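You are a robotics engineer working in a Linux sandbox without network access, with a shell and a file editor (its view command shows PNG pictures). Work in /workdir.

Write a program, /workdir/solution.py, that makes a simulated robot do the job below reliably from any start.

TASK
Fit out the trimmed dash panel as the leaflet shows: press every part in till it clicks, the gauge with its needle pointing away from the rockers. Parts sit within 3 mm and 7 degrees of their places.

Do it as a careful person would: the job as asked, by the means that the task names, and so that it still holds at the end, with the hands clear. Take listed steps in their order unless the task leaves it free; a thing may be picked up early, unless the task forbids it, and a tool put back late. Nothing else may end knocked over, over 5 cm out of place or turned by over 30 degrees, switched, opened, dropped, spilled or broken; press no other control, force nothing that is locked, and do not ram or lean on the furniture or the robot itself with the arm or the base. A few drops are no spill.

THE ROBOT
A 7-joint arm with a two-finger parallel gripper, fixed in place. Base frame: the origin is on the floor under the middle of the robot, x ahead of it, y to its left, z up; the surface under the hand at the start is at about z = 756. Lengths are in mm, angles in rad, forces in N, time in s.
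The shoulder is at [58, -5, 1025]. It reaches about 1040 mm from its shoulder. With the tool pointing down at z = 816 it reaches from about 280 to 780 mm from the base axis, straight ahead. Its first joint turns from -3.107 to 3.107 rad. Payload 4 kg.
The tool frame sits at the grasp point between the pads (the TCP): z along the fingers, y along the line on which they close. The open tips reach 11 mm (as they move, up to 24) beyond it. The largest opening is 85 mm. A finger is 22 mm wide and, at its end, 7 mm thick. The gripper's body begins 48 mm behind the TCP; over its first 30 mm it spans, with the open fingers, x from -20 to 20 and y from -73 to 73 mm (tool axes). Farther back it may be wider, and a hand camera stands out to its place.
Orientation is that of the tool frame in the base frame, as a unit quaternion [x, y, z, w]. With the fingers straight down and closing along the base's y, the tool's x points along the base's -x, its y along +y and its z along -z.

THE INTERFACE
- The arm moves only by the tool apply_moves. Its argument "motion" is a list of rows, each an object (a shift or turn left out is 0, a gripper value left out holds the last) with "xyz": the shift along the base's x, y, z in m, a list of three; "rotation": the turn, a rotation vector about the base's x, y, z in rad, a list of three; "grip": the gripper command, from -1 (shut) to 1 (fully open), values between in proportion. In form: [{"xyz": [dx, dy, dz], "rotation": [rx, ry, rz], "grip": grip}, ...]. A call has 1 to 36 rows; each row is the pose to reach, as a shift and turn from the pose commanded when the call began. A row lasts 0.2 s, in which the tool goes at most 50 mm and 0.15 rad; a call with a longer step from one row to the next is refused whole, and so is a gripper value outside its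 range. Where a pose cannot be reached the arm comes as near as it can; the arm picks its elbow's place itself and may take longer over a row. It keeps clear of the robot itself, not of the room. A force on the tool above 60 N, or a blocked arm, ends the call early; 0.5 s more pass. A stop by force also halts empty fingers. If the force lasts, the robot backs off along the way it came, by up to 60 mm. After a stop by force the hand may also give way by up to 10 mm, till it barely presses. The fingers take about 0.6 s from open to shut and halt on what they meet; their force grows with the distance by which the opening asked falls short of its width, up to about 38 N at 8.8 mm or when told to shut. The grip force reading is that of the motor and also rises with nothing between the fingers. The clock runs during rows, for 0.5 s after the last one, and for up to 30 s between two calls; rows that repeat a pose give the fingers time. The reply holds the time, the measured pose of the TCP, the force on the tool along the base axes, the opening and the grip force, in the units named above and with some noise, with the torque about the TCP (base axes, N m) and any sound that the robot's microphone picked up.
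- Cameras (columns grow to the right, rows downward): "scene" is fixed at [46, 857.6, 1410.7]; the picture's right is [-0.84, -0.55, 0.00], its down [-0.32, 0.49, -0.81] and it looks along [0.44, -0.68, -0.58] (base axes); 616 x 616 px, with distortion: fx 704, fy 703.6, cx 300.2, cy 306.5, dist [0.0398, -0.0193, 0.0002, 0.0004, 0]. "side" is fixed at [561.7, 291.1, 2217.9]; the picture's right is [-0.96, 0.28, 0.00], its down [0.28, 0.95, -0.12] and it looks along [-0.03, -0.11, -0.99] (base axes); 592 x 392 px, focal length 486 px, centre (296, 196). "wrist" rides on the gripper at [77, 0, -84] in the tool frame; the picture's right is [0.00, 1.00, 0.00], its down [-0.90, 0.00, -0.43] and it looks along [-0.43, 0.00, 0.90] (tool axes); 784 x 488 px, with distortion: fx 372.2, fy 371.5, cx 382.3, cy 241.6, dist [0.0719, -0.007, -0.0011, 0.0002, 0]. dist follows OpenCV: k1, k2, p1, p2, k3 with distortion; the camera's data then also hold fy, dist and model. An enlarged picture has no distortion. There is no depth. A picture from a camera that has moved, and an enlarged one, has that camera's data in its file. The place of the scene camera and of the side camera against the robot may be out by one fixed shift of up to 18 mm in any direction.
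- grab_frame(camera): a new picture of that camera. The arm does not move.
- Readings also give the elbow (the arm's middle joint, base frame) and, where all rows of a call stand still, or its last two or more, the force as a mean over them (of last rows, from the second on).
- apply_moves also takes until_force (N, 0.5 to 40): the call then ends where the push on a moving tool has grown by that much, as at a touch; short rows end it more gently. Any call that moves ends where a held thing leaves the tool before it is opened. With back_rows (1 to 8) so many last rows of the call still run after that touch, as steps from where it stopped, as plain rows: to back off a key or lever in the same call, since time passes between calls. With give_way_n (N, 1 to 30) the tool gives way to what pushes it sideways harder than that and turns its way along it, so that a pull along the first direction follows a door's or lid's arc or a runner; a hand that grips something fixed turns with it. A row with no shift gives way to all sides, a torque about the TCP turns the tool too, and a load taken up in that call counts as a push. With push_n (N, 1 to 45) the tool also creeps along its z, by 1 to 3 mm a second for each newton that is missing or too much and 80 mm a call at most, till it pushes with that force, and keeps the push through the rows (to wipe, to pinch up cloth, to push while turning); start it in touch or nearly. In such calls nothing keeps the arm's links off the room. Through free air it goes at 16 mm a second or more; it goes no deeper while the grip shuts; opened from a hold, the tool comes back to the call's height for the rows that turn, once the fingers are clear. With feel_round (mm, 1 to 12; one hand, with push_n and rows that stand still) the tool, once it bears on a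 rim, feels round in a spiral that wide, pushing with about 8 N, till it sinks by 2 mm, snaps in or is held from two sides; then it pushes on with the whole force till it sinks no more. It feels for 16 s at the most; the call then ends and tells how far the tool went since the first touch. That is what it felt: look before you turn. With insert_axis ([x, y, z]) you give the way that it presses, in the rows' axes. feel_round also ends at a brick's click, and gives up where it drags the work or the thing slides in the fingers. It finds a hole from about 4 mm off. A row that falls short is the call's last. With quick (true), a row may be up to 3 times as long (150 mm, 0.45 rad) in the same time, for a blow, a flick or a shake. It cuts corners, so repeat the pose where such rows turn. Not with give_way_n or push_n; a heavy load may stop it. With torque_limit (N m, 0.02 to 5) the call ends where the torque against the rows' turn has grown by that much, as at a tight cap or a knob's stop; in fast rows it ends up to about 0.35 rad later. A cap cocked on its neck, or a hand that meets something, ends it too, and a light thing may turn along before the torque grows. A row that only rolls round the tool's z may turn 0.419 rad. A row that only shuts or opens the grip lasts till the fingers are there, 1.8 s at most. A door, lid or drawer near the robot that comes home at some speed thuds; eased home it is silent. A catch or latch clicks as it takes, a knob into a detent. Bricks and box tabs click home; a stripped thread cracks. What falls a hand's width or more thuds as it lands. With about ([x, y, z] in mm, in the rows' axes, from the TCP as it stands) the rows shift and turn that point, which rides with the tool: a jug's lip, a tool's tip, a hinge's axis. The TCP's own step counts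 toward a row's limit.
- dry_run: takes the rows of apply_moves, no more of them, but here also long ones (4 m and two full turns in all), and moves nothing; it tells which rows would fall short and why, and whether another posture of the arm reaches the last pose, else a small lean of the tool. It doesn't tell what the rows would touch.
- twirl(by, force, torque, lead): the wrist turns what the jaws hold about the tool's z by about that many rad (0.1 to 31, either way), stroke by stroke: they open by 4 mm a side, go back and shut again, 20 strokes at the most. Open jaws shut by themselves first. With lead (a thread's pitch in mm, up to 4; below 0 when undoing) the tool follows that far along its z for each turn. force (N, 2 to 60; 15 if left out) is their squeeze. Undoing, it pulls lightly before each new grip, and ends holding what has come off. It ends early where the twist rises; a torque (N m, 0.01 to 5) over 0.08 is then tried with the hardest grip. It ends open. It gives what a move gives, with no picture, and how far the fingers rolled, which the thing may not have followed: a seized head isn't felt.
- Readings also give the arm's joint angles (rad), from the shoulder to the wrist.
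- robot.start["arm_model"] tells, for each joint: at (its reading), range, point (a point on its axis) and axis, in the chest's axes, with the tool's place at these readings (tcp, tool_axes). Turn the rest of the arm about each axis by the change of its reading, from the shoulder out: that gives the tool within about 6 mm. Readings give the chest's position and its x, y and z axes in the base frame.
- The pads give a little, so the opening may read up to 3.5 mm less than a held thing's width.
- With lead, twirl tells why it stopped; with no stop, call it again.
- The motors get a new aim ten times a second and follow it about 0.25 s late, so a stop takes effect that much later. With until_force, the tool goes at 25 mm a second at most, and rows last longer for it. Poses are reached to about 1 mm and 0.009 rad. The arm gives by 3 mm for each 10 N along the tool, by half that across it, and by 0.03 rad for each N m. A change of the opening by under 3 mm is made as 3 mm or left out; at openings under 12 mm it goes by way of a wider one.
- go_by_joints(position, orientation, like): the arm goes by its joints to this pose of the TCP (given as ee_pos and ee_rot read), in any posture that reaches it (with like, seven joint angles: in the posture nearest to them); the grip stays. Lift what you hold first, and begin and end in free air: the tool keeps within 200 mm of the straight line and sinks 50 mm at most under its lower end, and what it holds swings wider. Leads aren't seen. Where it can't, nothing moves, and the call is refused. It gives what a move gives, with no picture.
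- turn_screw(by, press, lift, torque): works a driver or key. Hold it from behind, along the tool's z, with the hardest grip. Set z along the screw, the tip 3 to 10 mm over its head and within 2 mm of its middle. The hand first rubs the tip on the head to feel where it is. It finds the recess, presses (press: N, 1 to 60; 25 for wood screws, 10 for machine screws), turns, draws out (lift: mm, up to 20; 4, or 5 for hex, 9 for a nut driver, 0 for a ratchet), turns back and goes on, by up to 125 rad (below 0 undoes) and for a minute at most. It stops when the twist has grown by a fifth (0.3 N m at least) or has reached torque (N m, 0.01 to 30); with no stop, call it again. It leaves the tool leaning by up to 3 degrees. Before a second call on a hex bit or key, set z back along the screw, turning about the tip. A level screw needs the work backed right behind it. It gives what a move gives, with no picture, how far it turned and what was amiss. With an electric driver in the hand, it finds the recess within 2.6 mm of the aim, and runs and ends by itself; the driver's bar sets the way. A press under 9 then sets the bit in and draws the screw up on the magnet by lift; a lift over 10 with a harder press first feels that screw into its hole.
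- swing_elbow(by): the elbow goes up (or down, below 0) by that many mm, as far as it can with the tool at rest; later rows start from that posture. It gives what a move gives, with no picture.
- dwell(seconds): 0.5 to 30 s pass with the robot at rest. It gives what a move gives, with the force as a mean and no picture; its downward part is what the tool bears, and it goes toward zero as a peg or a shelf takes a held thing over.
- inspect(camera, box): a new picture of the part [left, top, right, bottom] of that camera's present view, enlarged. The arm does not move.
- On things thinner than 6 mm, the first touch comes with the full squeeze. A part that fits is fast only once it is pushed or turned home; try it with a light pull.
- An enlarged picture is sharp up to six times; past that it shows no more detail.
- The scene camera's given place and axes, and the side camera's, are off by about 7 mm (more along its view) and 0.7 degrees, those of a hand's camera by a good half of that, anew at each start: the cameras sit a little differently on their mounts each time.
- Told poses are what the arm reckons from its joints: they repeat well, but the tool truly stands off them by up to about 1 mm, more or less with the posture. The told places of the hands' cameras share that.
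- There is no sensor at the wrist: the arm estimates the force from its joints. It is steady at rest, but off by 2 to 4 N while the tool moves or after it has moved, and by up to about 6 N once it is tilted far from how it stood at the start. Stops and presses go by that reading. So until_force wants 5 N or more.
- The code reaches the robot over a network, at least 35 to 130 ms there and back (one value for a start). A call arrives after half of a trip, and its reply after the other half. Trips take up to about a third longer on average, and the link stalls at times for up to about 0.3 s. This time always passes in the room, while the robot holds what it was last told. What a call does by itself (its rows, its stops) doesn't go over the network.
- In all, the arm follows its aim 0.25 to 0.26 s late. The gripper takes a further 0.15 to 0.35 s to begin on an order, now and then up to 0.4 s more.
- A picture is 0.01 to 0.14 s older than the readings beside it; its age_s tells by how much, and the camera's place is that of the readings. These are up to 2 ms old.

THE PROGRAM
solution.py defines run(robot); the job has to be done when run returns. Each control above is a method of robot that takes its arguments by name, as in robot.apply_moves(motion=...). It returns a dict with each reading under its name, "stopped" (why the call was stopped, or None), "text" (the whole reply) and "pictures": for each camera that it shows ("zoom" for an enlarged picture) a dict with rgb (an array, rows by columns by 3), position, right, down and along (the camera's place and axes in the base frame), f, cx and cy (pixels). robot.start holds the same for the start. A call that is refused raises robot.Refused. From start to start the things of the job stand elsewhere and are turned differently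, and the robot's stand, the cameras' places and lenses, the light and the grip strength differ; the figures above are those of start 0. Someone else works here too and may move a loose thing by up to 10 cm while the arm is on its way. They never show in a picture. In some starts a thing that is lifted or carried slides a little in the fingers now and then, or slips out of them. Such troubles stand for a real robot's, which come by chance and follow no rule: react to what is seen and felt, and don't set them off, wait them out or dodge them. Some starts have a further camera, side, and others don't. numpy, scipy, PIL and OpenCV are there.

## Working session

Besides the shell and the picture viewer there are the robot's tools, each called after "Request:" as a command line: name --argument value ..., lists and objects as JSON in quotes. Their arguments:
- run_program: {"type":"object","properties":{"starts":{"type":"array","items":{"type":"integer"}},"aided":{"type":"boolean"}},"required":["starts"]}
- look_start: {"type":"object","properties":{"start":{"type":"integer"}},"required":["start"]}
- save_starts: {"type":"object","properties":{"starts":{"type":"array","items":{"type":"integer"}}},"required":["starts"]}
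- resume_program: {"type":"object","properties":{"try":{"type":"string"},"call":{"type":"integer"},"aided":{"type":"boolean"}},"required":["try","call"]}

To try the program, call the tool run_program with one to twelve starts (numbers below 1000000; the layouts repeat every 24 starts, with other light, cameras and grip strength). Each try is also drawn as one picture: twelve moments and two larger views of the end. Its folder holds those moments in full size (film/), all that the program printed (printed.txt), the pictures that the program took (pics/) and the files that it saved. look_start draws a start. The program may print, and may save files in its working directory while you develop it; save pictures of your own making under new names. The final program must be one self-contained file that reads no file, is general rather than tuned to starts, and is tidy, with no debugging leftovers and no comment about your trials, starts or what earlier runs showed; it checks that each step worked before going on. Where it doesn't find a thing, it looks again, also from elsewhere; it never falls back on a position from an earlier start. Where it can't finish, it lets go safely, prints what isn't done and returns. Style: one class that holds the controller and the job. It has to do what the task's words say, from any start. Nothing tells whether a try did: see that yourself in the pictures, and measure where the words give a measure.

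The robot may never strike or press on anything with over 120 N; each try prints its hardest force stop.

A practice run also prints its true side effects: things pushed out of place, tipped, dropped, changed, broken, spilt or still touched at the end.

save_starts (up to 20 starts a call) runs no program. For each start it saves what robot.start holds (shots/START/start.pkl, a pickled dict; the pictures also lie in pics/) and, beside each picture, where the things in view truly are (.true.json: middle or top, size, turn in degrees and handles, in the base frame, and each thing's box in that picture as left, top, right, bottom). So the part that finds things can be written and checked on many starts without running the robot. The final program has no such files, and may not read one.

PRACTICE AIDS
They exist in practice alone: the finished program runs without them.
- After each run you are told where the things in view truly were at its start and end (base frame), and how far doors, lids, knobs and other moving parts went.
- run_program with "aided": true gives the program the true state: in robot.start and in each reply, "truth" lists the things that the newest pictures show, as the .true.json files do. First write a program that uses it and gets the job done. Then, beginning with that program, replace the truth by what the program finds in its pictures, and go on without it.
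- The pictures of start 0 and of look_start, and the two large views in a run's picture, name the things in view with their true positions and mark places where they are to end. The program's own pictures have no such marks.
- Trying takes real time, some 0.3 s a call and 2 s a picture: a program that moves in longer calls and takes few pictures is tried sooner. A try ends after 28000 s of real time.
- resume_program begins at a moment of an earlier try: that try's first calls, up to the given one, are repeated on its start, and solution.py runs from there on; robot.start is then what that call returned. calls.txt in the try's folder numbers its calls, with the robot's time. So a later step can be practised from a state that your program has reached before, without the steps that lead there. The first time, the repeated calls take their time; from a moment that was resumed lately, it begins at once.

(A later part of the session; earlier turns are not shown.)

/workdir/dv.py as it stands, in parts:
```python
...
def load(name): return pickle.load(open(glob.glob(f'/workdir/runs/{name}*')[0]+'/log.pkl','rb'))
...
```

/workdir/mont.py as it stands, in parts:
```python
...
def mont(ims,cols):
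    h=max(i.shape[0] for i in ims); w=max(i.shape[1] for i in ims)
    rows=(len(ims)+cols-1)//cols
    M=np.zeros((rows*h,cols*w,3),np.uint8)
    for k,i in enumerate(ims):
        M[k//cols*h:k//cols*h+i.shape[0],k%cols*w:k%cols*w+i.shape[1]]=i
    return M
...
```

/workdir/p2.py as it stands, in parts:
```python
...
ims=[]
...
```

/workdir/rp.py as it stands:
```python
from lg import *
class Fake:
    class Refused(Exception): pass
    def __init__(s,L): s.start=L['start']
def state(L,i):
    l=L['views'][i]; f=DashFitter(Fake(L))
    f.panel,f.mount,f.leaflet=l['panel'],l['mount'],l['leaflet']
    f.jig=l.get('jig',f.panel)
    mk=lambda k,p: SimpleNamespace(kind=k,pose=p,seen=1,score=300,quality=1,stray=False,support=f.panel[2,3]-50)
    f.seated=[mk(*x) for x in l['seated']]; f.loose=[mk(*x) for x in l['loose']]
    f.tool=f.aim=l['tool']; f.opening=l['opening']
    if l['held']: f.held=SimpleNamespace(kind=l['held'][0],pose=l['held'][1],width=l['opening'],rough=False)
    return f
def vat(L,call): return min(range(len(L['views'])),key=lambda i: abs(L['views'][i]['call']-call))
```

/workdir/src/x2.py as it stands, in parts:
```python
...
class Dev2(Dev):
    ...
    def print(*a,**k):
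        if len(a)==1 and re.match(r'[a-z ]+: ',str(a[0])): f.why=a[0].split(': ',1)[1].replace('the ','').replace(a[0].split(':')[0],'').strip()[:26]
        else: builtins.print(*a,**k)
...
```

```bash
cd /workdir && ls runs | tail -30; for r in 15 19 20; do echo == $r; cut -c1-420 runs/019_start$r/trace.txt; done; cat q7.py; python q7.py 019
```

```text
012_start5
012_start6
012_start7
012_start8
013_start0
013_start2
013_start3
013_start4
013_start6
014_start10
014_start9
015_start9
016_start10
016_start9
017_start11
017_start12
017_start13
017_start14
018_start12
018_start14
018_start15
018_start16
018_start17
018_start18
019_start14
019_start15
019_start17
019_start18
019_start19
019_start20
== 15
vent #23 31s x0.96 c(-0.2 -0.1 -0.1) l0.4,w0.1,b8.3 h(0.2 0.1 0.0 -0) p(-0.3 -0.4 0.1) e(0.7 -0.2) snap@20
vent #41 77s x0.93 c(-0.2 0.3 -0.0) l0.1,w-1.0,b8.6 DROP R#51[dropped] H- S X#62:0.88 c(0.1 -0.3 0.2) l0.1,w-0.6,b8.6 h(-0.3 0.1 0.1 0) p(0.2 0.6 0.0) e(0.1 0.1) snap@21
gauge #80 108s x0.62 c(-0.5 -0.0 0.0) l0.0,w-0.8,b8.7 DROP R#90[dropped] H- S X#102:0.74!0.2^ c(-0.1 0.1 0.2) l-0.5,w-0.8,b3.5 h(-0.2 0.1 0.1 -0) p(0.5 0.6 0.1) e(0.2 0.2) H0.68/-58 c(-0.2 -0.2 0.0) l0.0,w-0.8,b1.2 H0.65/0 snap@22
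red lens #132 27s x0.66 c(-0.4 -0.7 -0.0) l0.0,w-0.2,b8.6 h(-0.6 0.1 -0.0 -0) p(0.5 0.2 -0.1) e(-0.3 0.1) snap@17
yellow lens #150 27s x0.65 c(-0.0 -0.4 -0.0) l0.0,w0.1,b8.5 h(-0.3 0.1 -0.1 -0) p(0.4 0.1 -0.1) e(-0.2 -0.1) snap@17
green lens #169 27s x0.68 c(-0.5 0.1 -0.0) l0.0,w-0.2,b9.2 h(-0.6 0.1 -0.1 -0) p(0.5 -0.2 -0.0) e(-0.6 -0.2) snap@18
blue lens #188 23s x0.71 c(-0.3 -0.5 0.0) l0.0,w-0.2,b8.2 h(-0.5 0.1 -0.0 -0) p(0.8 0.2 0.1) e(-0.3 -0.5) snap@15
red rocker #205 148s x0.77 c(-0.3 -0.4 0.0) l0.0,w-0.1,b9.0 DROP R#215[dropped] H- S X#227:0.72!0.2^ c(0.4 -0.3 0.1) l-1.0,w0.6,b8.8 R#232[must be grasped anew] DOWN#233 h(-0.2 0.2 -0.1 1) H- S X#250:0.73 c(-0.4 0.1 0.2) l0.0,w-0.1,b8.1 h(0.2 0.1 0.0 0) p(0.4 0.2 0.1) e(0.2 0.1) snap@19
yellow rocker #267 24s x0.74 c(-0.3 -0.2 0.0) l0.0,w-0.1,b9.0 h(0.2 0.1 -1.3 -0) p(0.4 0.1 0.1) e(0.3 -0.3) snap@18
green rocker #284 135s x0.85 c(-0.5 -0.1 -0.2) l0.3,w-0.1,b8.8 DROP R#294[dropped] H- S X#305:0.77!0.1 c(0.0 -0.4 -0.0) l0.1,w-0.1,b6.1 R#310[must be grasped anew] DOWN#311 h(0.5 0.1 0.1 0) H- S X#327:0.76!0.1 c(-0.7 0.2 -0.1) l1.0,w-0.1,b6.3 h(0.7 0.1 -0.2 -1) p(1.1 0.2 0.3) e(-0.4 -0.6) snap@20
blue rocker #343 46s x0.75 c(-0.5 0.1 0.0) l0.0,w-0.1,b8.2 h(-0.4 0.2 -0.2 0) p(0.4 0.5 0.1) F[] e(-1.6 -1.1) snap@18
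horn #364 117s x0.71 c(0.3 -0.1 -0.0) l0.0,w-0.4,b9.0 DROP R#374[dropped] H- S X#386:0.41!-1.0 X#394:0.40!-0.9 X#401:0.63 c(0.1 0.1 0.1) l0.0,w-0.4,b8.7 h(-0.4 0.1 -0.0 -0) p(-0.8 -0.4 0.1) e(-0.6 -0.4) snap@18
port #418 164s x0.80 c(-0.5 -0.2 0.0) l0.0,w-0.6,b8.7 DROP R#428[dropped] H- S X#440:0.29!0.6 X#447:0.72!-1.0 c(-0.3 0.3 -0.3) l1.0,w-0.2,b-1.9 R#452[must be grasped anew] DOWN#453 h(0.1 0.1 0.3 -0) H- S X#471:0.68!0.2 c(-0.2 0.5 0.1) l0.9,w-2.4,b8.9 h(0.3 0.1 0.1 -0) p(-0.5 -0.4 0.2) e(0.0 0.1) snap@18
grommet #488 108s S S S X#502:0.83 c(0.1 0.2 0.0) l-0.0,w0.1,b6.7 DROP R#509[dropped] H- S X#521:0.84 c(-0.1 0.2 -0.1) l-0.0,w-0.2,b5.8 h(-0.4 0.1 -0.1 -1) p(-0.6 -1.1 0.1) e(-0.2 0.4) snap@25
grommet #539 49s x0.88 c(-0.2 0.4 0.0) l0.0,w-1.4,b6.0 h(-0.2 0.1 -0.2 -1) p(-0.5 -0.3 0.0) F[] e(-2.2 1.1) snap@27
clip #560 30s x0.52 x0.81 c(-0.1 -0.3 0.0) l0.0,w-0.5,b8.5 h(-0.4 0.1 -0.1 -1) p(-0.1 -0.6 0.0) e(-0.2 0.4) snap@20
clip #582 264s x0.46 x0.80 c(-0.2 0.0 0.0) l0.0,w-0.1,b9.1 DROP R#594[dropped] H- S X#606:0.66!-1.0 c(-0.1 0.5 0.0) l1.0,w-0.3,b-2.0 R#611[must be grasped anew] DOWN#612 h(0.1 0.1 0.1 2) H- S X#629:0.00!0.0^ X#635:0.73!-1.0 c(-0.1 0.1 0.0) l1.0,w-0.3,b-2.2 R#640[must be grasped anew] DOWN#641 h(-0.1 0.2 -0.1 0) H- S X#660:0.71!-0.5 c(0.1 -0.1 0.1) l-0.3,w-0.5,b2.0 R#665[must be grasped anew] DOWN#666 h(-0.7 0.1 0.1 1
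clip #699 248s X#706:0.74!-1.0 c(-0.1 0.3 -0.1) l1.0,w-0.3,b-2.2 R#711[must be grasped anew] DOWN#712 h(-0.1 0.2 -0.1 1) H- S X#730:0.61^ R#730[no room to grasp] H- S X#742:0.78!0.0 c(0.1 -0.1 0.2) l-0.3,w-0.5,b1.6 R#747[must be grasped anew] DOWN#748 h(-1.9 0.1 0.2 1) H- S X#764:0.65^ R#764[no room to grasp] H- S X#776:0.80!0.4 c(-0.3 0.5 -0.1) l1.0,w-0.5,b4.1 h(-0.4 0.2 0.1 0) p(0.7 -0.1 0.0) e(-0.3 -0.8) snap@18
clip #793 655s S X#803:0.19!-0.3^ X#810:0.17!0.3^ X#817:0.21!0.7^ X#824:0.21!-0.7^ X#831:0.67^ R#831[no room to grasp] H- S X#843:0.20!0.4^ X#850:0.19!0.3^ X#857:0.15!0.4^ X#864:0.17!-0.9^ X#871:0.39!-0.7^ X#878:0.14!-0.7^ X#885:0.20!-0.7^ X#892:0.20!0.7^ X#899:0.27!0.7^ X#906:0.64!-1.0^ c(-0.1 0.3 -0.2) l1.0,w-0.3,b-2.5 R#911[must be grasped anew] DOWN#912 h(-0.1 0.2 0.0 2) H- S X#930:0.79!0.0 c(0.3 -0.1 0.3) l-0.3,
== 19
vent #23 32s x0.82 c(-0.1 -0.3 -0.0) l0.0,w-0.9,b8.3 h(-0.3 0.2 -0.0 -0) p(-1.9 -0.7 -0.4) e(0.3 -0.5) snap@22
vent #43 83s x0.84 c(0.3 -0.2 0.0) l0.0,w0.1,b8.4 DROP R#53[dropped] H- S X#65:0.67 c(-0.2 0.1 0.1) l0.0,w0.1,b7.8 h(-0.0 0.2 -0.0 -0) p(0.9 2.4 -0.3) e(0.0 0.0) snap@28
gauge #82 104s x0.57 c(-0.0 -0.5 0.0) l0.0,w-0.6,b8.7 DROP R#92[dropped] H- S X#104:0.42^ X#111:0.55^ c(-0.0 -0.1 0.3) l0.0,w-0.6,b8.1 h(0.0 0.2 0.0 0) p(-0.3 1.3 -0.2) e(-0.0 0.3) H0.61/-0 snap@20
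red lens #131 28s x0.56 c(-0.0 -0.6 -0.0) l0.0,w0.0,b8.8 h(-0.4 0.2 0.1 -0) p(-0.6 0.0 -0.2) e(-0.6 0.7) snap@15
yellow lens #150 29s x0.69 c(0.4 -0.8 0.1) l0.3,w-0.5,b8.5 h(-0.4 0.1 -0.2 -1) p(-0.2 0.8 -0.2) e(-0.3 0.5) snap@15
green lens #169 25s x0.67 c(0.6 -0.9 0.1) l0.2,w-0.5,b8.7 h(-0.3 0.1 -0.0 -1) p(0.6 0.9 -0.1) e(0.2 0.5) snap@15
blue lens #186 28s x0.65 c(-0.1 -0.6 -0.0) l0.2,w-0.5,b8.4 h(-0.2 0.2 -0.1 -1) p(1.0 1.5 -0.3) e(-0.7 0.3) snap@17
red rocker #205 75s x0.69 c(-0.1 -0.4 -0.0) l0.0,w0.0,b8.8 DROP R#215[dropped] H- S X#227:0.62^ c(-0.1 -0.1 0.1) l-0.0,w0.1,b9.0 h(0.2 0.2 -0.0 1) p(-0.2 -1.0 -0.5) e(-0.1 0.3) snap@17
yellow rocker #242 28s x0.62 c(-0.2 -0.2 -0.0) l0.1,w0.0,b7.7 h(-0.0 0.1 -0.1 -0) p(0.7 -0.5 -0.1) e(-0.0 -0.3) snap@19
green rocker #261 74s x0.66 c(0.0 -0.3 0.0) l0.0,w0.0,b9.1 DROP R#271[dropped] H- S X#283:0.60 c(0.1 0.0 0.2) l0.0,w0.1,b8.4 h(0.1 0.2 -0.1 0) p(1.5 -0.2 -0.3) e(0.4 -0.1) snap@19
blue rocker #298 28s x0.69 c(-0.0 -0.6 -0.0) l0.2,w0.0,b8.1 h(-0.8 0.1 -0.3 -0) p(1.9 0.9 -0.0) e(-0.4 -0.0) snap@18
horn #315 305s x0.56 c(-0.4 -0.9 -0.2) l0.4,w-0.5,b8.8 DROP R#325[dropped] H- S X#337:0.39!-1.0 X#344:0.41!-1.0 X#352:0.36!-0.9 S S S S S X#368:0.54!-0.7 X#374:0.56!-0.7 c(-1.5 0.6 -0.6) l-0.5,w-0.5,b1.1 R#379[must be grasped anew] DOWN#380 h(-0.3 0.2 0.0 -0) H- S X#397:0.36!-1.0 X#404:0.52!0.3 X#411:0.35!-0.9 X#418:0.56!0.3 c(0.0 -0.5 0.1) l0.9,w-0.5,b5.5 h(0.0 0.1 0.0 -0) p(-0.4 -1.2 -0.2) e(0.2 -0.4) snap@17
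port #435 137s x0.70 c(-0.1 -0.6 -0.0) l0.1,w-0.8,b8.7 DROP R#445[dropped] H- S X#457:0.56!0.2 c(0.1 0.1 0.1) l-0.4,w-2.5,b5.9 R#462[must be grasped anew] DOWN#463 h(-0.5 0.2 0.3 0) H- S X#481:0.67 c(0.3 -0.1 0.1) l-0.0,w-2.7,b8.8 h(-0.5 0.2 -0.1 -1) p(2.1 1.8 -0.3) F e(-2.3 1.8) snap@17
grommet #498 66s x0.79 c(-0.2 -0.1 -0.0) l0.1,w-2.1,b4.3 DROP R#507[dropped] H- S X#519:0.58 c(-0.1 0.0 0.1) l0.0,w-0.4,b5.0 h(-0.1 0.2 -0.0 -1) p(-0.1 -1.9 -0.1) e(-0.2 -0.3) snap@26
grommet #535 47s X#543:0.70 c(0.2 0.3 0.3) l0.0,w-1.1,b6.4 h(-0.2 0.2 -0.0 -0) p(2.0 0.2 -0.2) e(-0.5 0.4) snap@26
clip #559 26s x0.74 c(-0.3 0.6 -0.0) l0.0,w-0.4,b8.1 h(-0.1 0.2 -0.0 -1) p(-2.0 -0.4 -0.0) e(-0.2 -0.0) snap@13
clip #578 74s x0.71 c(0.1 -0.1 0.0) l0.0,w-0.4,b9.2 DROP R#588[dropped] H- S X#600:0.66 c(-0.1 0.1 -0.3) l-0.0,w-0.4,b8.8 h(-0.6 0.3 0.0 -1) p(1.3 2.4 -0.1) e(-0.7 0.3) snap@19
clip #618 53s X#625:0.64!0.4 c(-0.1 -0.5 -0.1) l1.0,w0.1,b1.0 h(1.4 0.0 -0.2 2) p(-0.3 -1.9 0.0) e(-0.1 -0.3) snap@19
clip #641 211s x- x- x- S S X#657:0.33!0.0^ S S X#669:0.02 X#676:0.13!-0.4^ X#683:0.14!-0.4^ X#690:0.63 c(0.2 -0.2 -0.2) l0.1,w-0.4,b8.7 DROP R#698[dropped] H- S X#710:0.70!0.4 c(0.2 -0.4 0.1) l0.7,w-0.4,b1.3 h(0.2 0.2 -0.0 0) p(2.0 0.5 -0.0) e(0.0 0.0) snap@17
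== 20
vent #23 30s x0.82 c(-0.0 0.0 -0.0) l0.0,w0.1,b8.4 h(-0.3 -0.0 0.0 0) p(-0.3 -0.0 -0.5) e(0.4 -0.1) snap@27
vent #42 77s x0.81 c(-0.5 -0.0 0.0) l0.0,w0.1,b8.6 DROP R#52[dropped] H- S X#64:0.75^ c(-0.5 -0.2 0.1) l0.0,w-0.5,b8.6 h(-0.0 -0.0 0.1 -0) p(-0.2 -0.1 -0.4) e(-0.1 0.5) snap@27
gauge #80 146s x0.60 c(-0.2 0.1 0.0) l0.0,w-0.5,b9.0 DROP R#90[dropped] H- S X#102:0.56!0.2 c(-0.3 -0.3 0.3) l-0.4,w-0.5,b8.0 R#107[must be grasped anew] DOWN#108 h(-0.3 -0.0 0.1 -0) H- S X#127:0.56 c(-0.5 0.0 0.3) l0.0,w-0.5,b9.0 h(-0.2 -0.0 0.0 -0) p(0.4 0.3 -0.3) e(0.1 -0.0) H0.54/-1 snap@28
red lens #145 53s x0.49 X#155:0.54 c(-0.8 -0.1 -0.4) l-0.1,w-0.3,b8.3 h(-0.5 -0.1 -0.0 4) p(0.1 0.8 -0.2) F e(-3.0 -1.2) snap@21
yellow lens #171 49s x0.51 X#180:0.51 c(-0.4 0.2 -0.0) l-0.0,w-0.3,b8.1 h(-0.6 0.1 0.0 -1) p(-1.2 0.3 -0.3) e(0.4 -0.4) snap@22
green lens #195 53s x0.51 X#204:0.56 c(-0.7 0.2 -0.3) l-0.1,w-0.3,b9.0 h(-0.4 0.0 -0.0 2) p(-0.3 0.9 -0.3) F e(-3.1 0.8) snap@20
blue lens #222 50s x0.55 X#231:0.56 c(-0.2 0.0 -0.0) l-0.1,w0.0,b8.2 h(-0.8 0.1 -0.0 3) p(-1.3 -0.1 -0.3) e(-0.2 0.0) snap@21
red rocker #247 69s x0.66 c(0.0 -0.2 -0.0) l0.0,w0.0,b8.6 DROP R#257[dropped] H- S X#269:0.65^ c(-0.1 0.1 -0.0) l-0.0,w0.1,b8.6 h(-0.0 -0.0 0.0 0) p(-0.7 0.2 -0.3) e(0.6 0.3) snap@24
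yellow rocker #284 53s x0.53 X#293:0.54 c(0.4 -0.2 0.1) l0.0,w0.1,b9.1 h(-0.1 -0.1 0.0 1) p(-0.5 0.5 -0.3) e(0.7 -0.3) snap@22
green rocker #309 138s x0.69 c(0.0 -0.0 0.0) l0.5,w0.0,b8.7 DROP R#319[dropped] H- S S S X#335:0.60!0.1 c(-0.1 0.2 0.2) l-0.1,w0.0,b5.6 R#340[must be grasped anew] DOWN#341 h(-0.2 -0.0 0.1 0) H- S X#357:0.60!0.1 c(0.5 0.2 0.4) l-0.8,w0.0,b3.6 h(-0.5 0.0 -0.5 1) p(-1.0 0.9 0.1) e(0.5 -0.3) snap@24
blue rocker #374 27s x0.58 c(-0.3 0.1 0.0) l0.0,w0.0,b8.8 h(-0.5 0.0 -0.2 0) p(-0.1 0.9 0.1) e(-0.1 -0.2) snap@24
horn #391 255s x0.53 X#400:0.49 X#407:0.49 c(-0.4 -0.0 0.0) l-0.0,w-0.4,b8.2 DROP R#415[dropped] H- S X#427:0.46!-1.0 X#434:0.49!-1.0 X#441:0.53!-1.0 c(-0.4 -0.1 -0.2) l-0.9,w0.1,b-3.8 R#446[must be grasped anew] DOWN#447 h(-0.1 -0.1 0.3 1) H- S X#464:0.35!-1.0 X#471:0.32!-0.9 X#478:0.56!0.3 c(-0.2 -0.2 0.2) l0.9,w-0.4,b5.8 h(-0.4 0.0 0.1 -0) p(0.0 1.0 -0.1) e(-0.6 -0.2) snap@21
port #494 107s x0.72 c(-0.2 0.2 -0.0) l0.0,w-2.4,b8.4 DROP R#504[dropped] H- S X#518:0.51!0.2 X#526:0.54!0.2 c(0.3 0.1 0.4) l-0.8,w-2.4,b6.2 h(-0.2 -0.0 -0.1 0) p(0.0 0.0 0.0) e(0.3 0.1) snap@20
grommet #544 122s x0.63 c(-0.1 0.0 0.0) l0.0,w-1.1,b6.3 DROP R#553[dropped] H- S S S X#570:0.62!-1.0 c(-0.7 -0.0 -0.2) l1.0,w-1.3,b-1.8 R#575[must be grasped anew] DOWN#576 h(-0.3 0.1 -0.2 0) H- S X#594:0.70 c(-0.5 0.1 0.3) l0.0,w-0.8,b6.5 h(-0.2 -0.0 0.0 -0) p(0.3 -0.3 -0.2) e(0.1 -0.0) snap@23
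grommet #609 97s X#616:0.65!0.0 c(-0.1 -0.2 0.3) l-0.4,w-2.2,b1.6 R#621[must be grasped anew] DOWN#622 h(-0.4 -0.0 -1.2 -1) H- S X#638:0.63!0.4 c(-0.1 0.3 0.3) l-0.8,w-2.2,b1.3 h(-0.3 -0.0 -0.1 0) p(0.6 -0.0 -0.1) e(0.0 0.2) snap@22
clip #653 25s x0.68 c(-0.4 0.0 0.0) l0.0,w0.0,b8.4 h(-0.5 -0.0 0.0 -1) p(0.1 -0.0 -0.1) e(0.4 0.2) snap@18
clip #670 67s x0.72 c(-0.0 0.1 -0.0) l0.0,w-0.4,b8.1 DROP R#680[dropped] H- S X#692:0.69 c(-0.2 -0.2 -0.1) l-0.0,w0.0,b8.5 h(0.1 -0.0 0.1 -0) p(0.7 -0.4 -0.0) e(0.0 -0.6) snap@17
clip #707 116s X#714:0.72!-0.0 c(0.8 -0.3 0.3) l-0.3,w-0.4,b1.6 R#719[must be grasped anew] DOWN#720 h(-1.2 0.0 0.2 1) H- S X#736:0.69 c(-0.3 -0.3 -0.4) l-0.0,w0.0,b8.7 h(-0.2 -0.0 0.1 0) p(0.9 0.6 -0.1) F[] e(0.1 -0.5) snap@22
clip #753 90s X#760:0.78!0.4 c(-0.3 0.1 -0.1) l0.8,w0.0,b1.3 DROP R#768[dropped] H- S X#781:0.74!0.4 c(-0.4 -0.3 -0.3) l0.7,w-0.4,b1.5 h(0.0 -0.1 0.1 1) p(0.4 0.0 -0.1) e(0.1 0.3) snap@22
from rp import *
import os
for d in sorted(glob.glob('runs/*_start*')):
    if d[5:8]<sys.argv[1] or not os.path.exists(d+'/log.pkl'): continue
    L=pickle.load(open(d+'/log.pkl','rb')); f=DashFitter(Fake(L))
    R=[r for n,kw,r in L['log'] if not isinstance(r,str) and 'joint angles' in r][1:]
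    J=np.array([r['joint angles'] for r in R]); T=np.array([pose(Rotation.from_quat(r['ee_rot']).as_matrix(),r['ee_pos']) for r in R]); M=arm_joints(T,f.shoulder)[0]
    print(d[5:],'r %.0f'%norm((L['panel'][:3,3]-f.shoulder)[:2]),'min',J.min(0),'max',J.max(0),'model lift min %.2f'%M[:,1].min(),'elbow z',min(r['elbow'][2] for r in R))
019_start14 r 504 min [-0.63  0.24 -1.07  0.34 -0.88  0.31 -2.62] max [1.75 1.5  0.98 2.23 0.93 1.8  2.49] model lift min 0.23 elbow z 1060.1
019_start15 r 560 min [-0.66  0.29 -1.35  0.33 -1.58  0.04 -2.52] max [2.32 1.67 1.22 2.12 1.56 1.93 2.58] model lift min 0.27 elbow z 989.1
019_start17 r 526 min [-0.86  0.23 -1.35  0.37 -1.08  0.18 -2.31] max [2.14 1.62 1.33 2.14 0.9  1.9  2.57] model lift min 0.23 elbow z 1011.0
019_start18 r 460 min [-1.36  0.19 -1.14  0.34 -1.12  0.29 -2.71] max [1.54 1.29 1.18 2.39 0.98 1.88 2.54] model lift min 0.17 elbow z 1136.0
019_start19 r 556 min [-0.73  0.23 -1.04  0.38 -1.61  0.03 -2.35] max [1.49 1.55 1.15 2.07 0.99 1.7  2.62] model lift min 0.22 elbow z 1039.0
019_start20 r 453 min [-0.24  0.23 -1.32  0.44 -0.83 -0.08 -2.38] max [2.32 1.53 1.32 2.33 1.37 1.96 2.64] model lift min 0.23 elbow z 1033.9
```

```bash
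cd /workdir && cat dv.py rp.py sh.py q5.py q8.py g1.py lg.py; nproc; free -g; df -h /workdir | tail -1
```

```text
from core import *
import pickle,time,glob,sys
from mont import mont
np.set_printoptions(suppress=True,precision=2,linewidth=200)
def load(name): return pickle.load(open(glob.glob(f'/workdir/runs/{name}*')[0]+'/log.pkl','rb'))
def V(l,mount=None):
    v=make_view(l['pic'],l['tool']@(l['mount'] if mount is None else mount)); v.tool=l['tool']; v.opening=l['opening']
    for pc in hand_pieces(l['opening']): fill_solid(v.cover,v,carry(v.tool,pc),255,.7)
    return v
def bgr(v,k=1): return cv2.resize(v.rgb[...,::-1].astype(np.uint8),None,fx=k,fy=k,interpolation=cv2.INTER_CUBIC)
def dots(im,v,pts,col=(0,255,0),k=1,r=0):
    for q in project(v,pts):
        if abs(q).max()<5000: cv2.circle(im,tuple(int(x) for x in np.round((q+.5)*k-.5)),r,col,-1)
    return im
def dpart(im,v,kind,F,col=(0,255,0),k=1,r=0): return dots(im,v,carry(F,part_edges(SHAPES[kind],carry(inv(F),v.camera[:3,3]))[0]),col,k,r)
def kind_of(n):
    for k in ('vent','gauge','horn','port','grommet','clip'):
        if k in n.split(): return k
    return n.split()[0]+' '+n.split()[-1]
from lg import *
class Fake:
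    class Refused(Exception): pass
    def __init__(s,L): s.start=L['start']
def state(L,i):
    l=L['views'][i]; f=DashFitter(Fake(L))
    f.panel,f.mount,f.leaflet=l['panel'],l['mount'],l['leaflet']
    f.jig=l.get('jig',f.panel)
    mk=lambda k,p: SimpleNamespace(kind=k,pose=p,seen=1,score=300,quality=1,stray=False,support=f.panel[2,3]-50)
    f.seated=[mk(*x) for x in l['seated']]; f.loose=[mk(*x) for x in l['loose']]
    f.tool=f.aim=l['tool']; f.opening=l['opening']
    if l['held']: f.held=SimpleNamespace(kind=l['held'][0],pose=l['held'][1],width=l['opening'],rough=False)
    return f
def vat(L,call): return min(range(len(L['views'])),key=lambda i: abs(L['views'][i]['call']-call))
from rp import *
def shots(L,calls,k=1,crop=None,cols=2,out='tmp/a.png'):
    ims=[]
    for c in calls:
        i=vat(L,c); l=L['views'][i]; v=V(l); im=(255*(bgr(v,k)/255.)**0.7).astype(np.uint8)
        nx=L['views'][min(i+1,len(L['views'])-1)]
        for kind,F in (nx if l['tag'][1] in('examine','search','view_bench') else l)['loose']:
            if carry(inv(v.camera),F[:3,3])[2]>30: dpart(im,v,kind,F,k=k)
        if crop: im=np.ascontiguousarray(im[int(crop[1]*k):int(crop[3]*k),int(crop[0]*k):int(crop[2]*k)])
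        cv2.putText(im,'%d %s'%(l['call'],l['tag'][1] if l['tag'][0]=='look_at' else l['tag'][0]),(3,18),0,.6,(0,255,255),2); ims.append(im)
    cv2.imwrite(out,mont(ims,cols))
if __name__=='__main__':
    L=load(sys.argv[1]); calls=[int(c) for c in sys.argv[2].split(',')]
    if len(sys.argv)>3: shots(L,calls,1.3,(232,60,532,330),4)
    else: shots(L,calls,.66,None,3)
from sh import *
ims=[]
for run,cs in [a.split(':') for a in sys.argv[1:]]:
    L=load(run); shots(L,[int(c) for c in cs.split(',')],.66,None,3,'tmp/c.png'); ims.append(cv2.imread('tmp/c.png'))
cv2.imwrite('tmp/a.png',np.vstack(ims))
from rp import *
CASES=[('016_start9',(90,92,94)),('018_start14',(59,61,63)),('018_start15',(108,112,114)),('017_start12',(226,232,234)),('018_start18',(93,105,107,123)),('016_start10',(218,220,222)),('017_start13',(289,291,293)),('018_start14',(402,430,424)),('013_start2',(311,323,355)),('018_start12',(175,177,179))]
if len(sys.argv)>1: CASES=[CASES[int(k)] for k in sys.argv[1].split(',')]
ims=[]
for run,cs in CASES:
    L=load(run); ii=[vat(L,c) for c in cs]; f=state(L,ii[0]); kind=f.needed()[0]; vs=[V(L['views'][i]) for i in ii]
    for v in vs: weigh_paints(v,f.panel,f.jig,f.leaflet,f.seated)
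    ps=[p for v in vs[:1] for p in find_parts(v,sorted(set(f.needed())),[kind]) if p.kind==kind]
    Ts=[t for i in ii[::-1] for t in L['views'][i]['truth'] if kind_of(t['name'])==kind and not any(norm(p.pose[:2,3]-t['centre'][:2])<4 for p in f.seated)]
    T=min(Ts,key=lambda t:norm(project(vs[0],np.array(t['centre'],float))-(382,190))) if Ts else None
    if ps: place=waist_of(min(ps,key=lambda p:norm(project(vs[0],waist_of(p))-(382,190)) if T is None else norm(waist_of(p)-T['centre'])))
    else: place=np.array(T['centre'])+(15,-20,10.) if T else np.array([749,366,760.])
    t=time.time(); m=measure_stray(vs,kind,place); cen=carry(m.pose,UP*SHAPES[kind].height/2)
    print(run,[L['views'][i]['call'] for i in ii],m.kind,'cands',[(round(float(p.quality),2),round(float(p.score)),round(p.support)) for p in ps],'off %.0f'%norm(place-waist_of(m)),'share %.2f score %.0f'%(m.share,m.score),'err',cen-T['centre'] if T else cen,'tilt %.0f'%np.degrees(np.arccos(m.pose[2,2])),T and T['tilt'],'%.1fs'%(time.time()-t))
    for v in vs[:3]:
        c=project(v,waist_of(m)); im=dpart(bgr(v,2),v,kind,m.pose,k=2); ims.append(cv2.getRectSubPix(im,(250,250),tuple((2*c).tolist())))
cv2.imwrite('tmp/a.png',mont(ims,6))
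from lg import *
def tr(L,a,b,name):
    for i in range(a-1,b):
        n,kw,r=L['log'][i]
        if isinstance(r,str): continue
        if 'ee_pos' not in r: print(i+1,n); continue
        tool=np.array(r['ee_pos'])
        ts=sorted([t for t in r.get('truth',[]) if name in t['name']],key=lambda t:norm(np.array(t['centre'])-tool))
        o={k:v for k,v in kw.items() if k!='motion'} if n=='apply_moves' else ''
        print(i+1,n[:5],o,tool,'F',np.array(r['contact_force']),'w',r['gripper_width'],r['grip_force'],(np.array(ts[0]['centre']),np.array(ts[0]['centre'])-tool,ts[0]['tilt']) if ts else '',r.get('heard',''),(r['stopped'] or '')[:60])
if __name__=='__main__':
    L=load(sys.argv[1]); print(L['panel'][:3,3]); tr(L,int(sys.argv[2]),int(sys.argv[3]),sys.argv[4])
from dv import *
def show(L,a,b):
    for i in range(a,min(b,len(L['log']))):
        n,kw,r=L['log'][i]
        if isinstance(r,str): print(i+1,n,'REFUSED',r); continue
        if n in('grab_frame','inspect'): print(i+1,n); continue
        m=kw.get('motion',[{}]); o={k:v for k,v in kw.items() if k!='motion'} if n=='apply_moves' else ''
        T=pose(Rotation.from_quat(r['ee_rot']).as_matrix(),r['ee_pos'])
        print(i+1,n[:5],len(m),np.round(np.array(m[-1].get('xyz',[0,0,0]))*1000,1),'g%.1f'%((m[-1]['grip']+1)*42.5) if 'grip' in m[-1] else '',o,'t%.1f'%r['t'],np.array(r['ee_pos']),'hl',np.array(tool_angles(T)),'F',np.array(r['contact_force']),'w',r['gripper_width'],r['grip_force'],r.get('heard',''),(r['stopped'] or '')[:50])
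if __name__=='__main__':
    L=load(sys.argv[1]); show(L,int(sys.argv[2])-1,int(sys.argv[3]))
2
               total        used        free      shared  buff/cache   available
Mem:               3           0           1           0           1           3
Swap:              0           0           0
/dev/vda        252G  8.4G   73G  11% /
```

```bash
cd /workdir && tail -2 runs/019_start15/trace.txt; python q5.py 019_start15:719,726,730 019_start15:796,799,803 019_start15:810,817,831
```

```text
clip #699 248s X#706:0.74!-1.0 c(-0.1 0.3 -0.1) l1.0,w-0.3,b-2.2 R#711[must be grasped anew] DOWN#712 h(-0.1 0.2 -0.1 1) H- S X#730:0.61^ R#730[no room to grasp] H- S X#742:0.78!0.0 c(0.1 -0.1 0.2) l-0.3,w-0.5,b1.6 R#747[must be grasped anew] DOWN#748 h(-1.9 0.1 0.2 1) H- S X#764:0.65^ R#764[no room to grasp] H- S X#776:0.80!0.4 c(-0.3 0.5 -0.1) l1.0,w-0.5,b4.1 h(-0.4 0.2 0.1 0) p(0.7 -0.1 0.0) e(-0.3 -0.8) snap@18
clip #793 655s S X#803:0.19!-0.3^ X#810:0.17!0.3^ X#817:0.21!0.7^ X#824:0.21!-0.7^ X#831:0.67^ R#831[no room to grasp] H- S X#843:0.20!0.4^ X#850:0.19!0.3^ X#857:0.15!0.4^ X#864:0.17!-0.9^ X#871:0.39!-0.7^ X#878:0.14!-0.7^ X#885:0.20!-0.7^ X#892:0.20!0.7^ X#899:0.27!0.7^ X#906:0.64!-1.0^ c(-0.1 0.3 -0.2) l1.0,w-0.3,b-2.5 R#911[must be grasped anew] DOWN#912 h(-0.1 0.2 0.0 2) H- S X#930:0.79!0.0 c(0.3 -0.1 0.3) l-0.3,w-0.5,b2.3 R#935[must be grasped anew] DOWN#936 h(-0.6 0.2 0.2 1) H- S X#952:0.81!0.3 c(0.4 0.0 0.2) l-0.8,w-0.1,b0.7 DROP R#960[dropped] H- S X#972:0.68!-1.0 c(-0.2 0.2 -0.2) l1.0,w-0.3,b-1.9 R#977[must be grasped anew] DOWN#978 h(0.0 0.1 0.1 0) H- S X#996:0.77!0.4 c(-0.3 0.2 -0.0) l0.9,w-0.5,b1.6 h(0.9 0.3 -0.0 0) p(0.4 0.6 -0.0) e(-0.0 0.0) snap@20
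```

View /workdir/tmp/a.png

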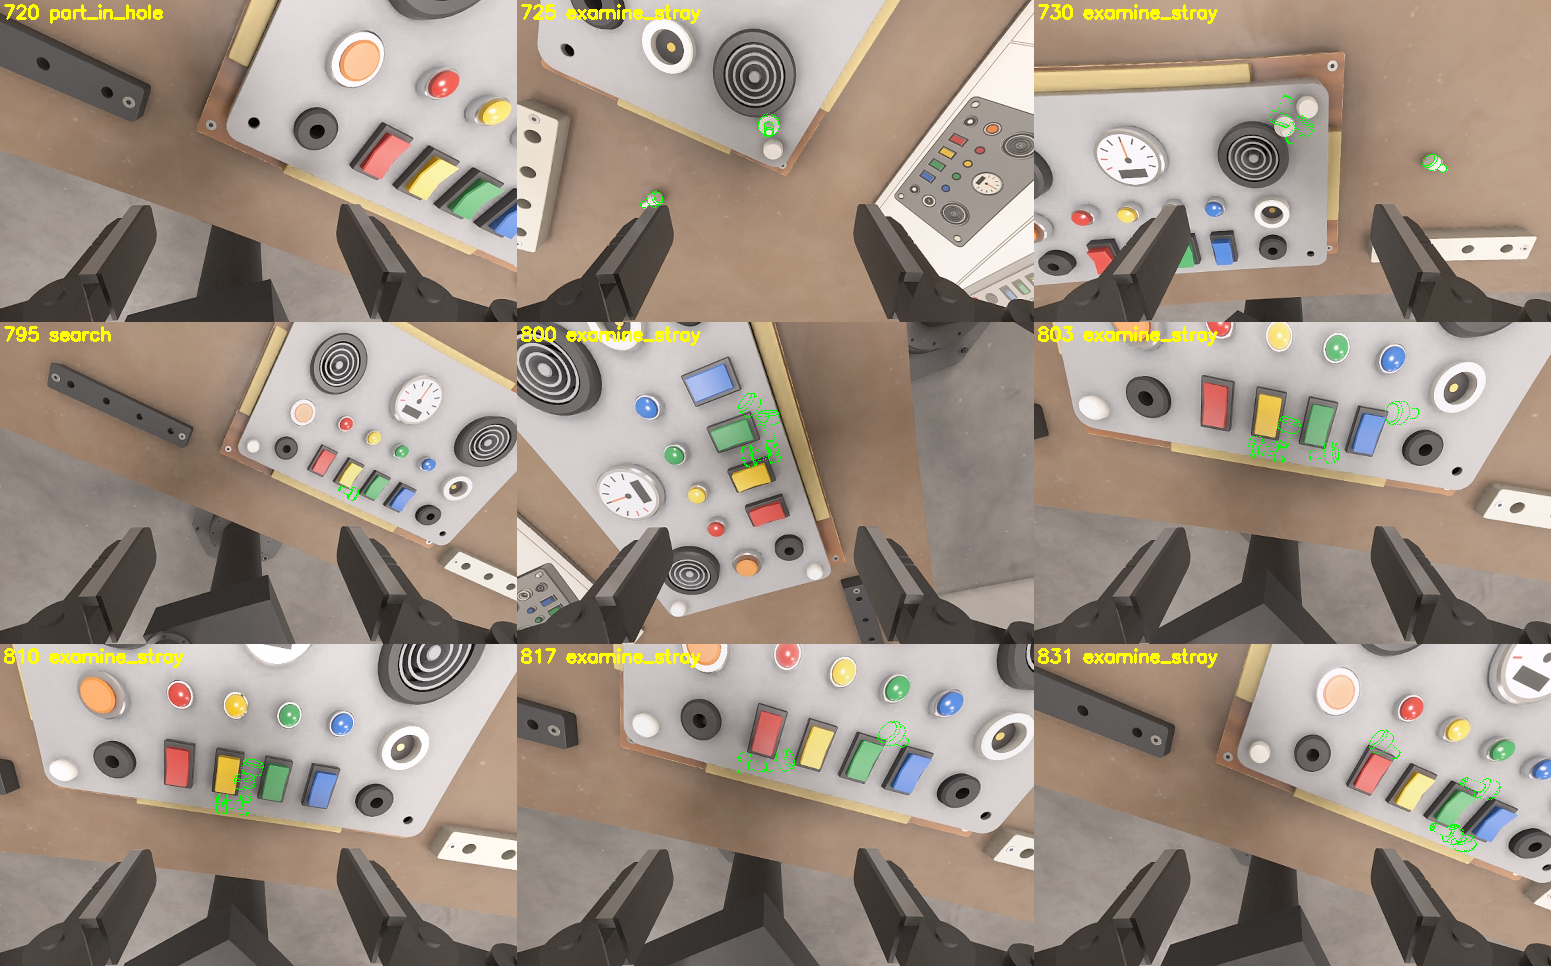

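```bash
cd /workdir && cat > r1.py <<'E'
from rp import *
L=load('019_start20'); ims=[]
for l in L['views']:
    if 145<=l['call']<=170 or 391<=l['call']<=400: print(l['call'],l['tag'],l['pic']['f'],l['pic']['rgb'].shape)
for c in (147,158,161):
    l=L['views'][vat(L,c)]; v=V(l)
    im=bgr(v)
    if l['tag'][0]!='zoom_on': im=cv2.resize(im[100:300,222:542],(784,488),interpolation=cv2.INTER_CUBIC)
    ims.append(im)
l=L['views'][vat(L,393)]; ims.append(cv2.resize(bgr(V(l))[100:300,222:542],(784,488),interpolation=cv2.INTER_CUBIC))
cv2.imwrite('tmp/a.png',mont(ims,2))
E
python r1.py
```

```text
147 ['look_at', 'examine', 'examine'] 372.2 (488, 784, 3)
149 ['look_at', 'examine_stray', 'examine_stray'] 372.2 (488, 784, 3)
152 ['look_at', 'examine_stray', 'examine_stray'] 372.2 (488, 784, 3)
155 ['look_at', 'examine_stray', 'examine_stray'] 372.2 (488, 784, 3)
157 ['confirm', 'confirm', 'grasp'] 372.2 (488, 784, 3)
162 ['zoom_on', 'measure_hold', 'measure_hold'] 1086.9 (488, 784, 3)
393 ['look_at', 'examine', 'examine'] 372.2 (488, 784, 3)
395 ['look_at', 'examine_stray', 'examine_stray'] 372.2 (488, 784, 3)
398 ['look_at', 'examine_stray', 'examine_stray'] 372.2 (488, 784, 3)
400 ['look_at', 'examine_stray', 'examine_stray'] 372.2 (488, 784, 3)
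```

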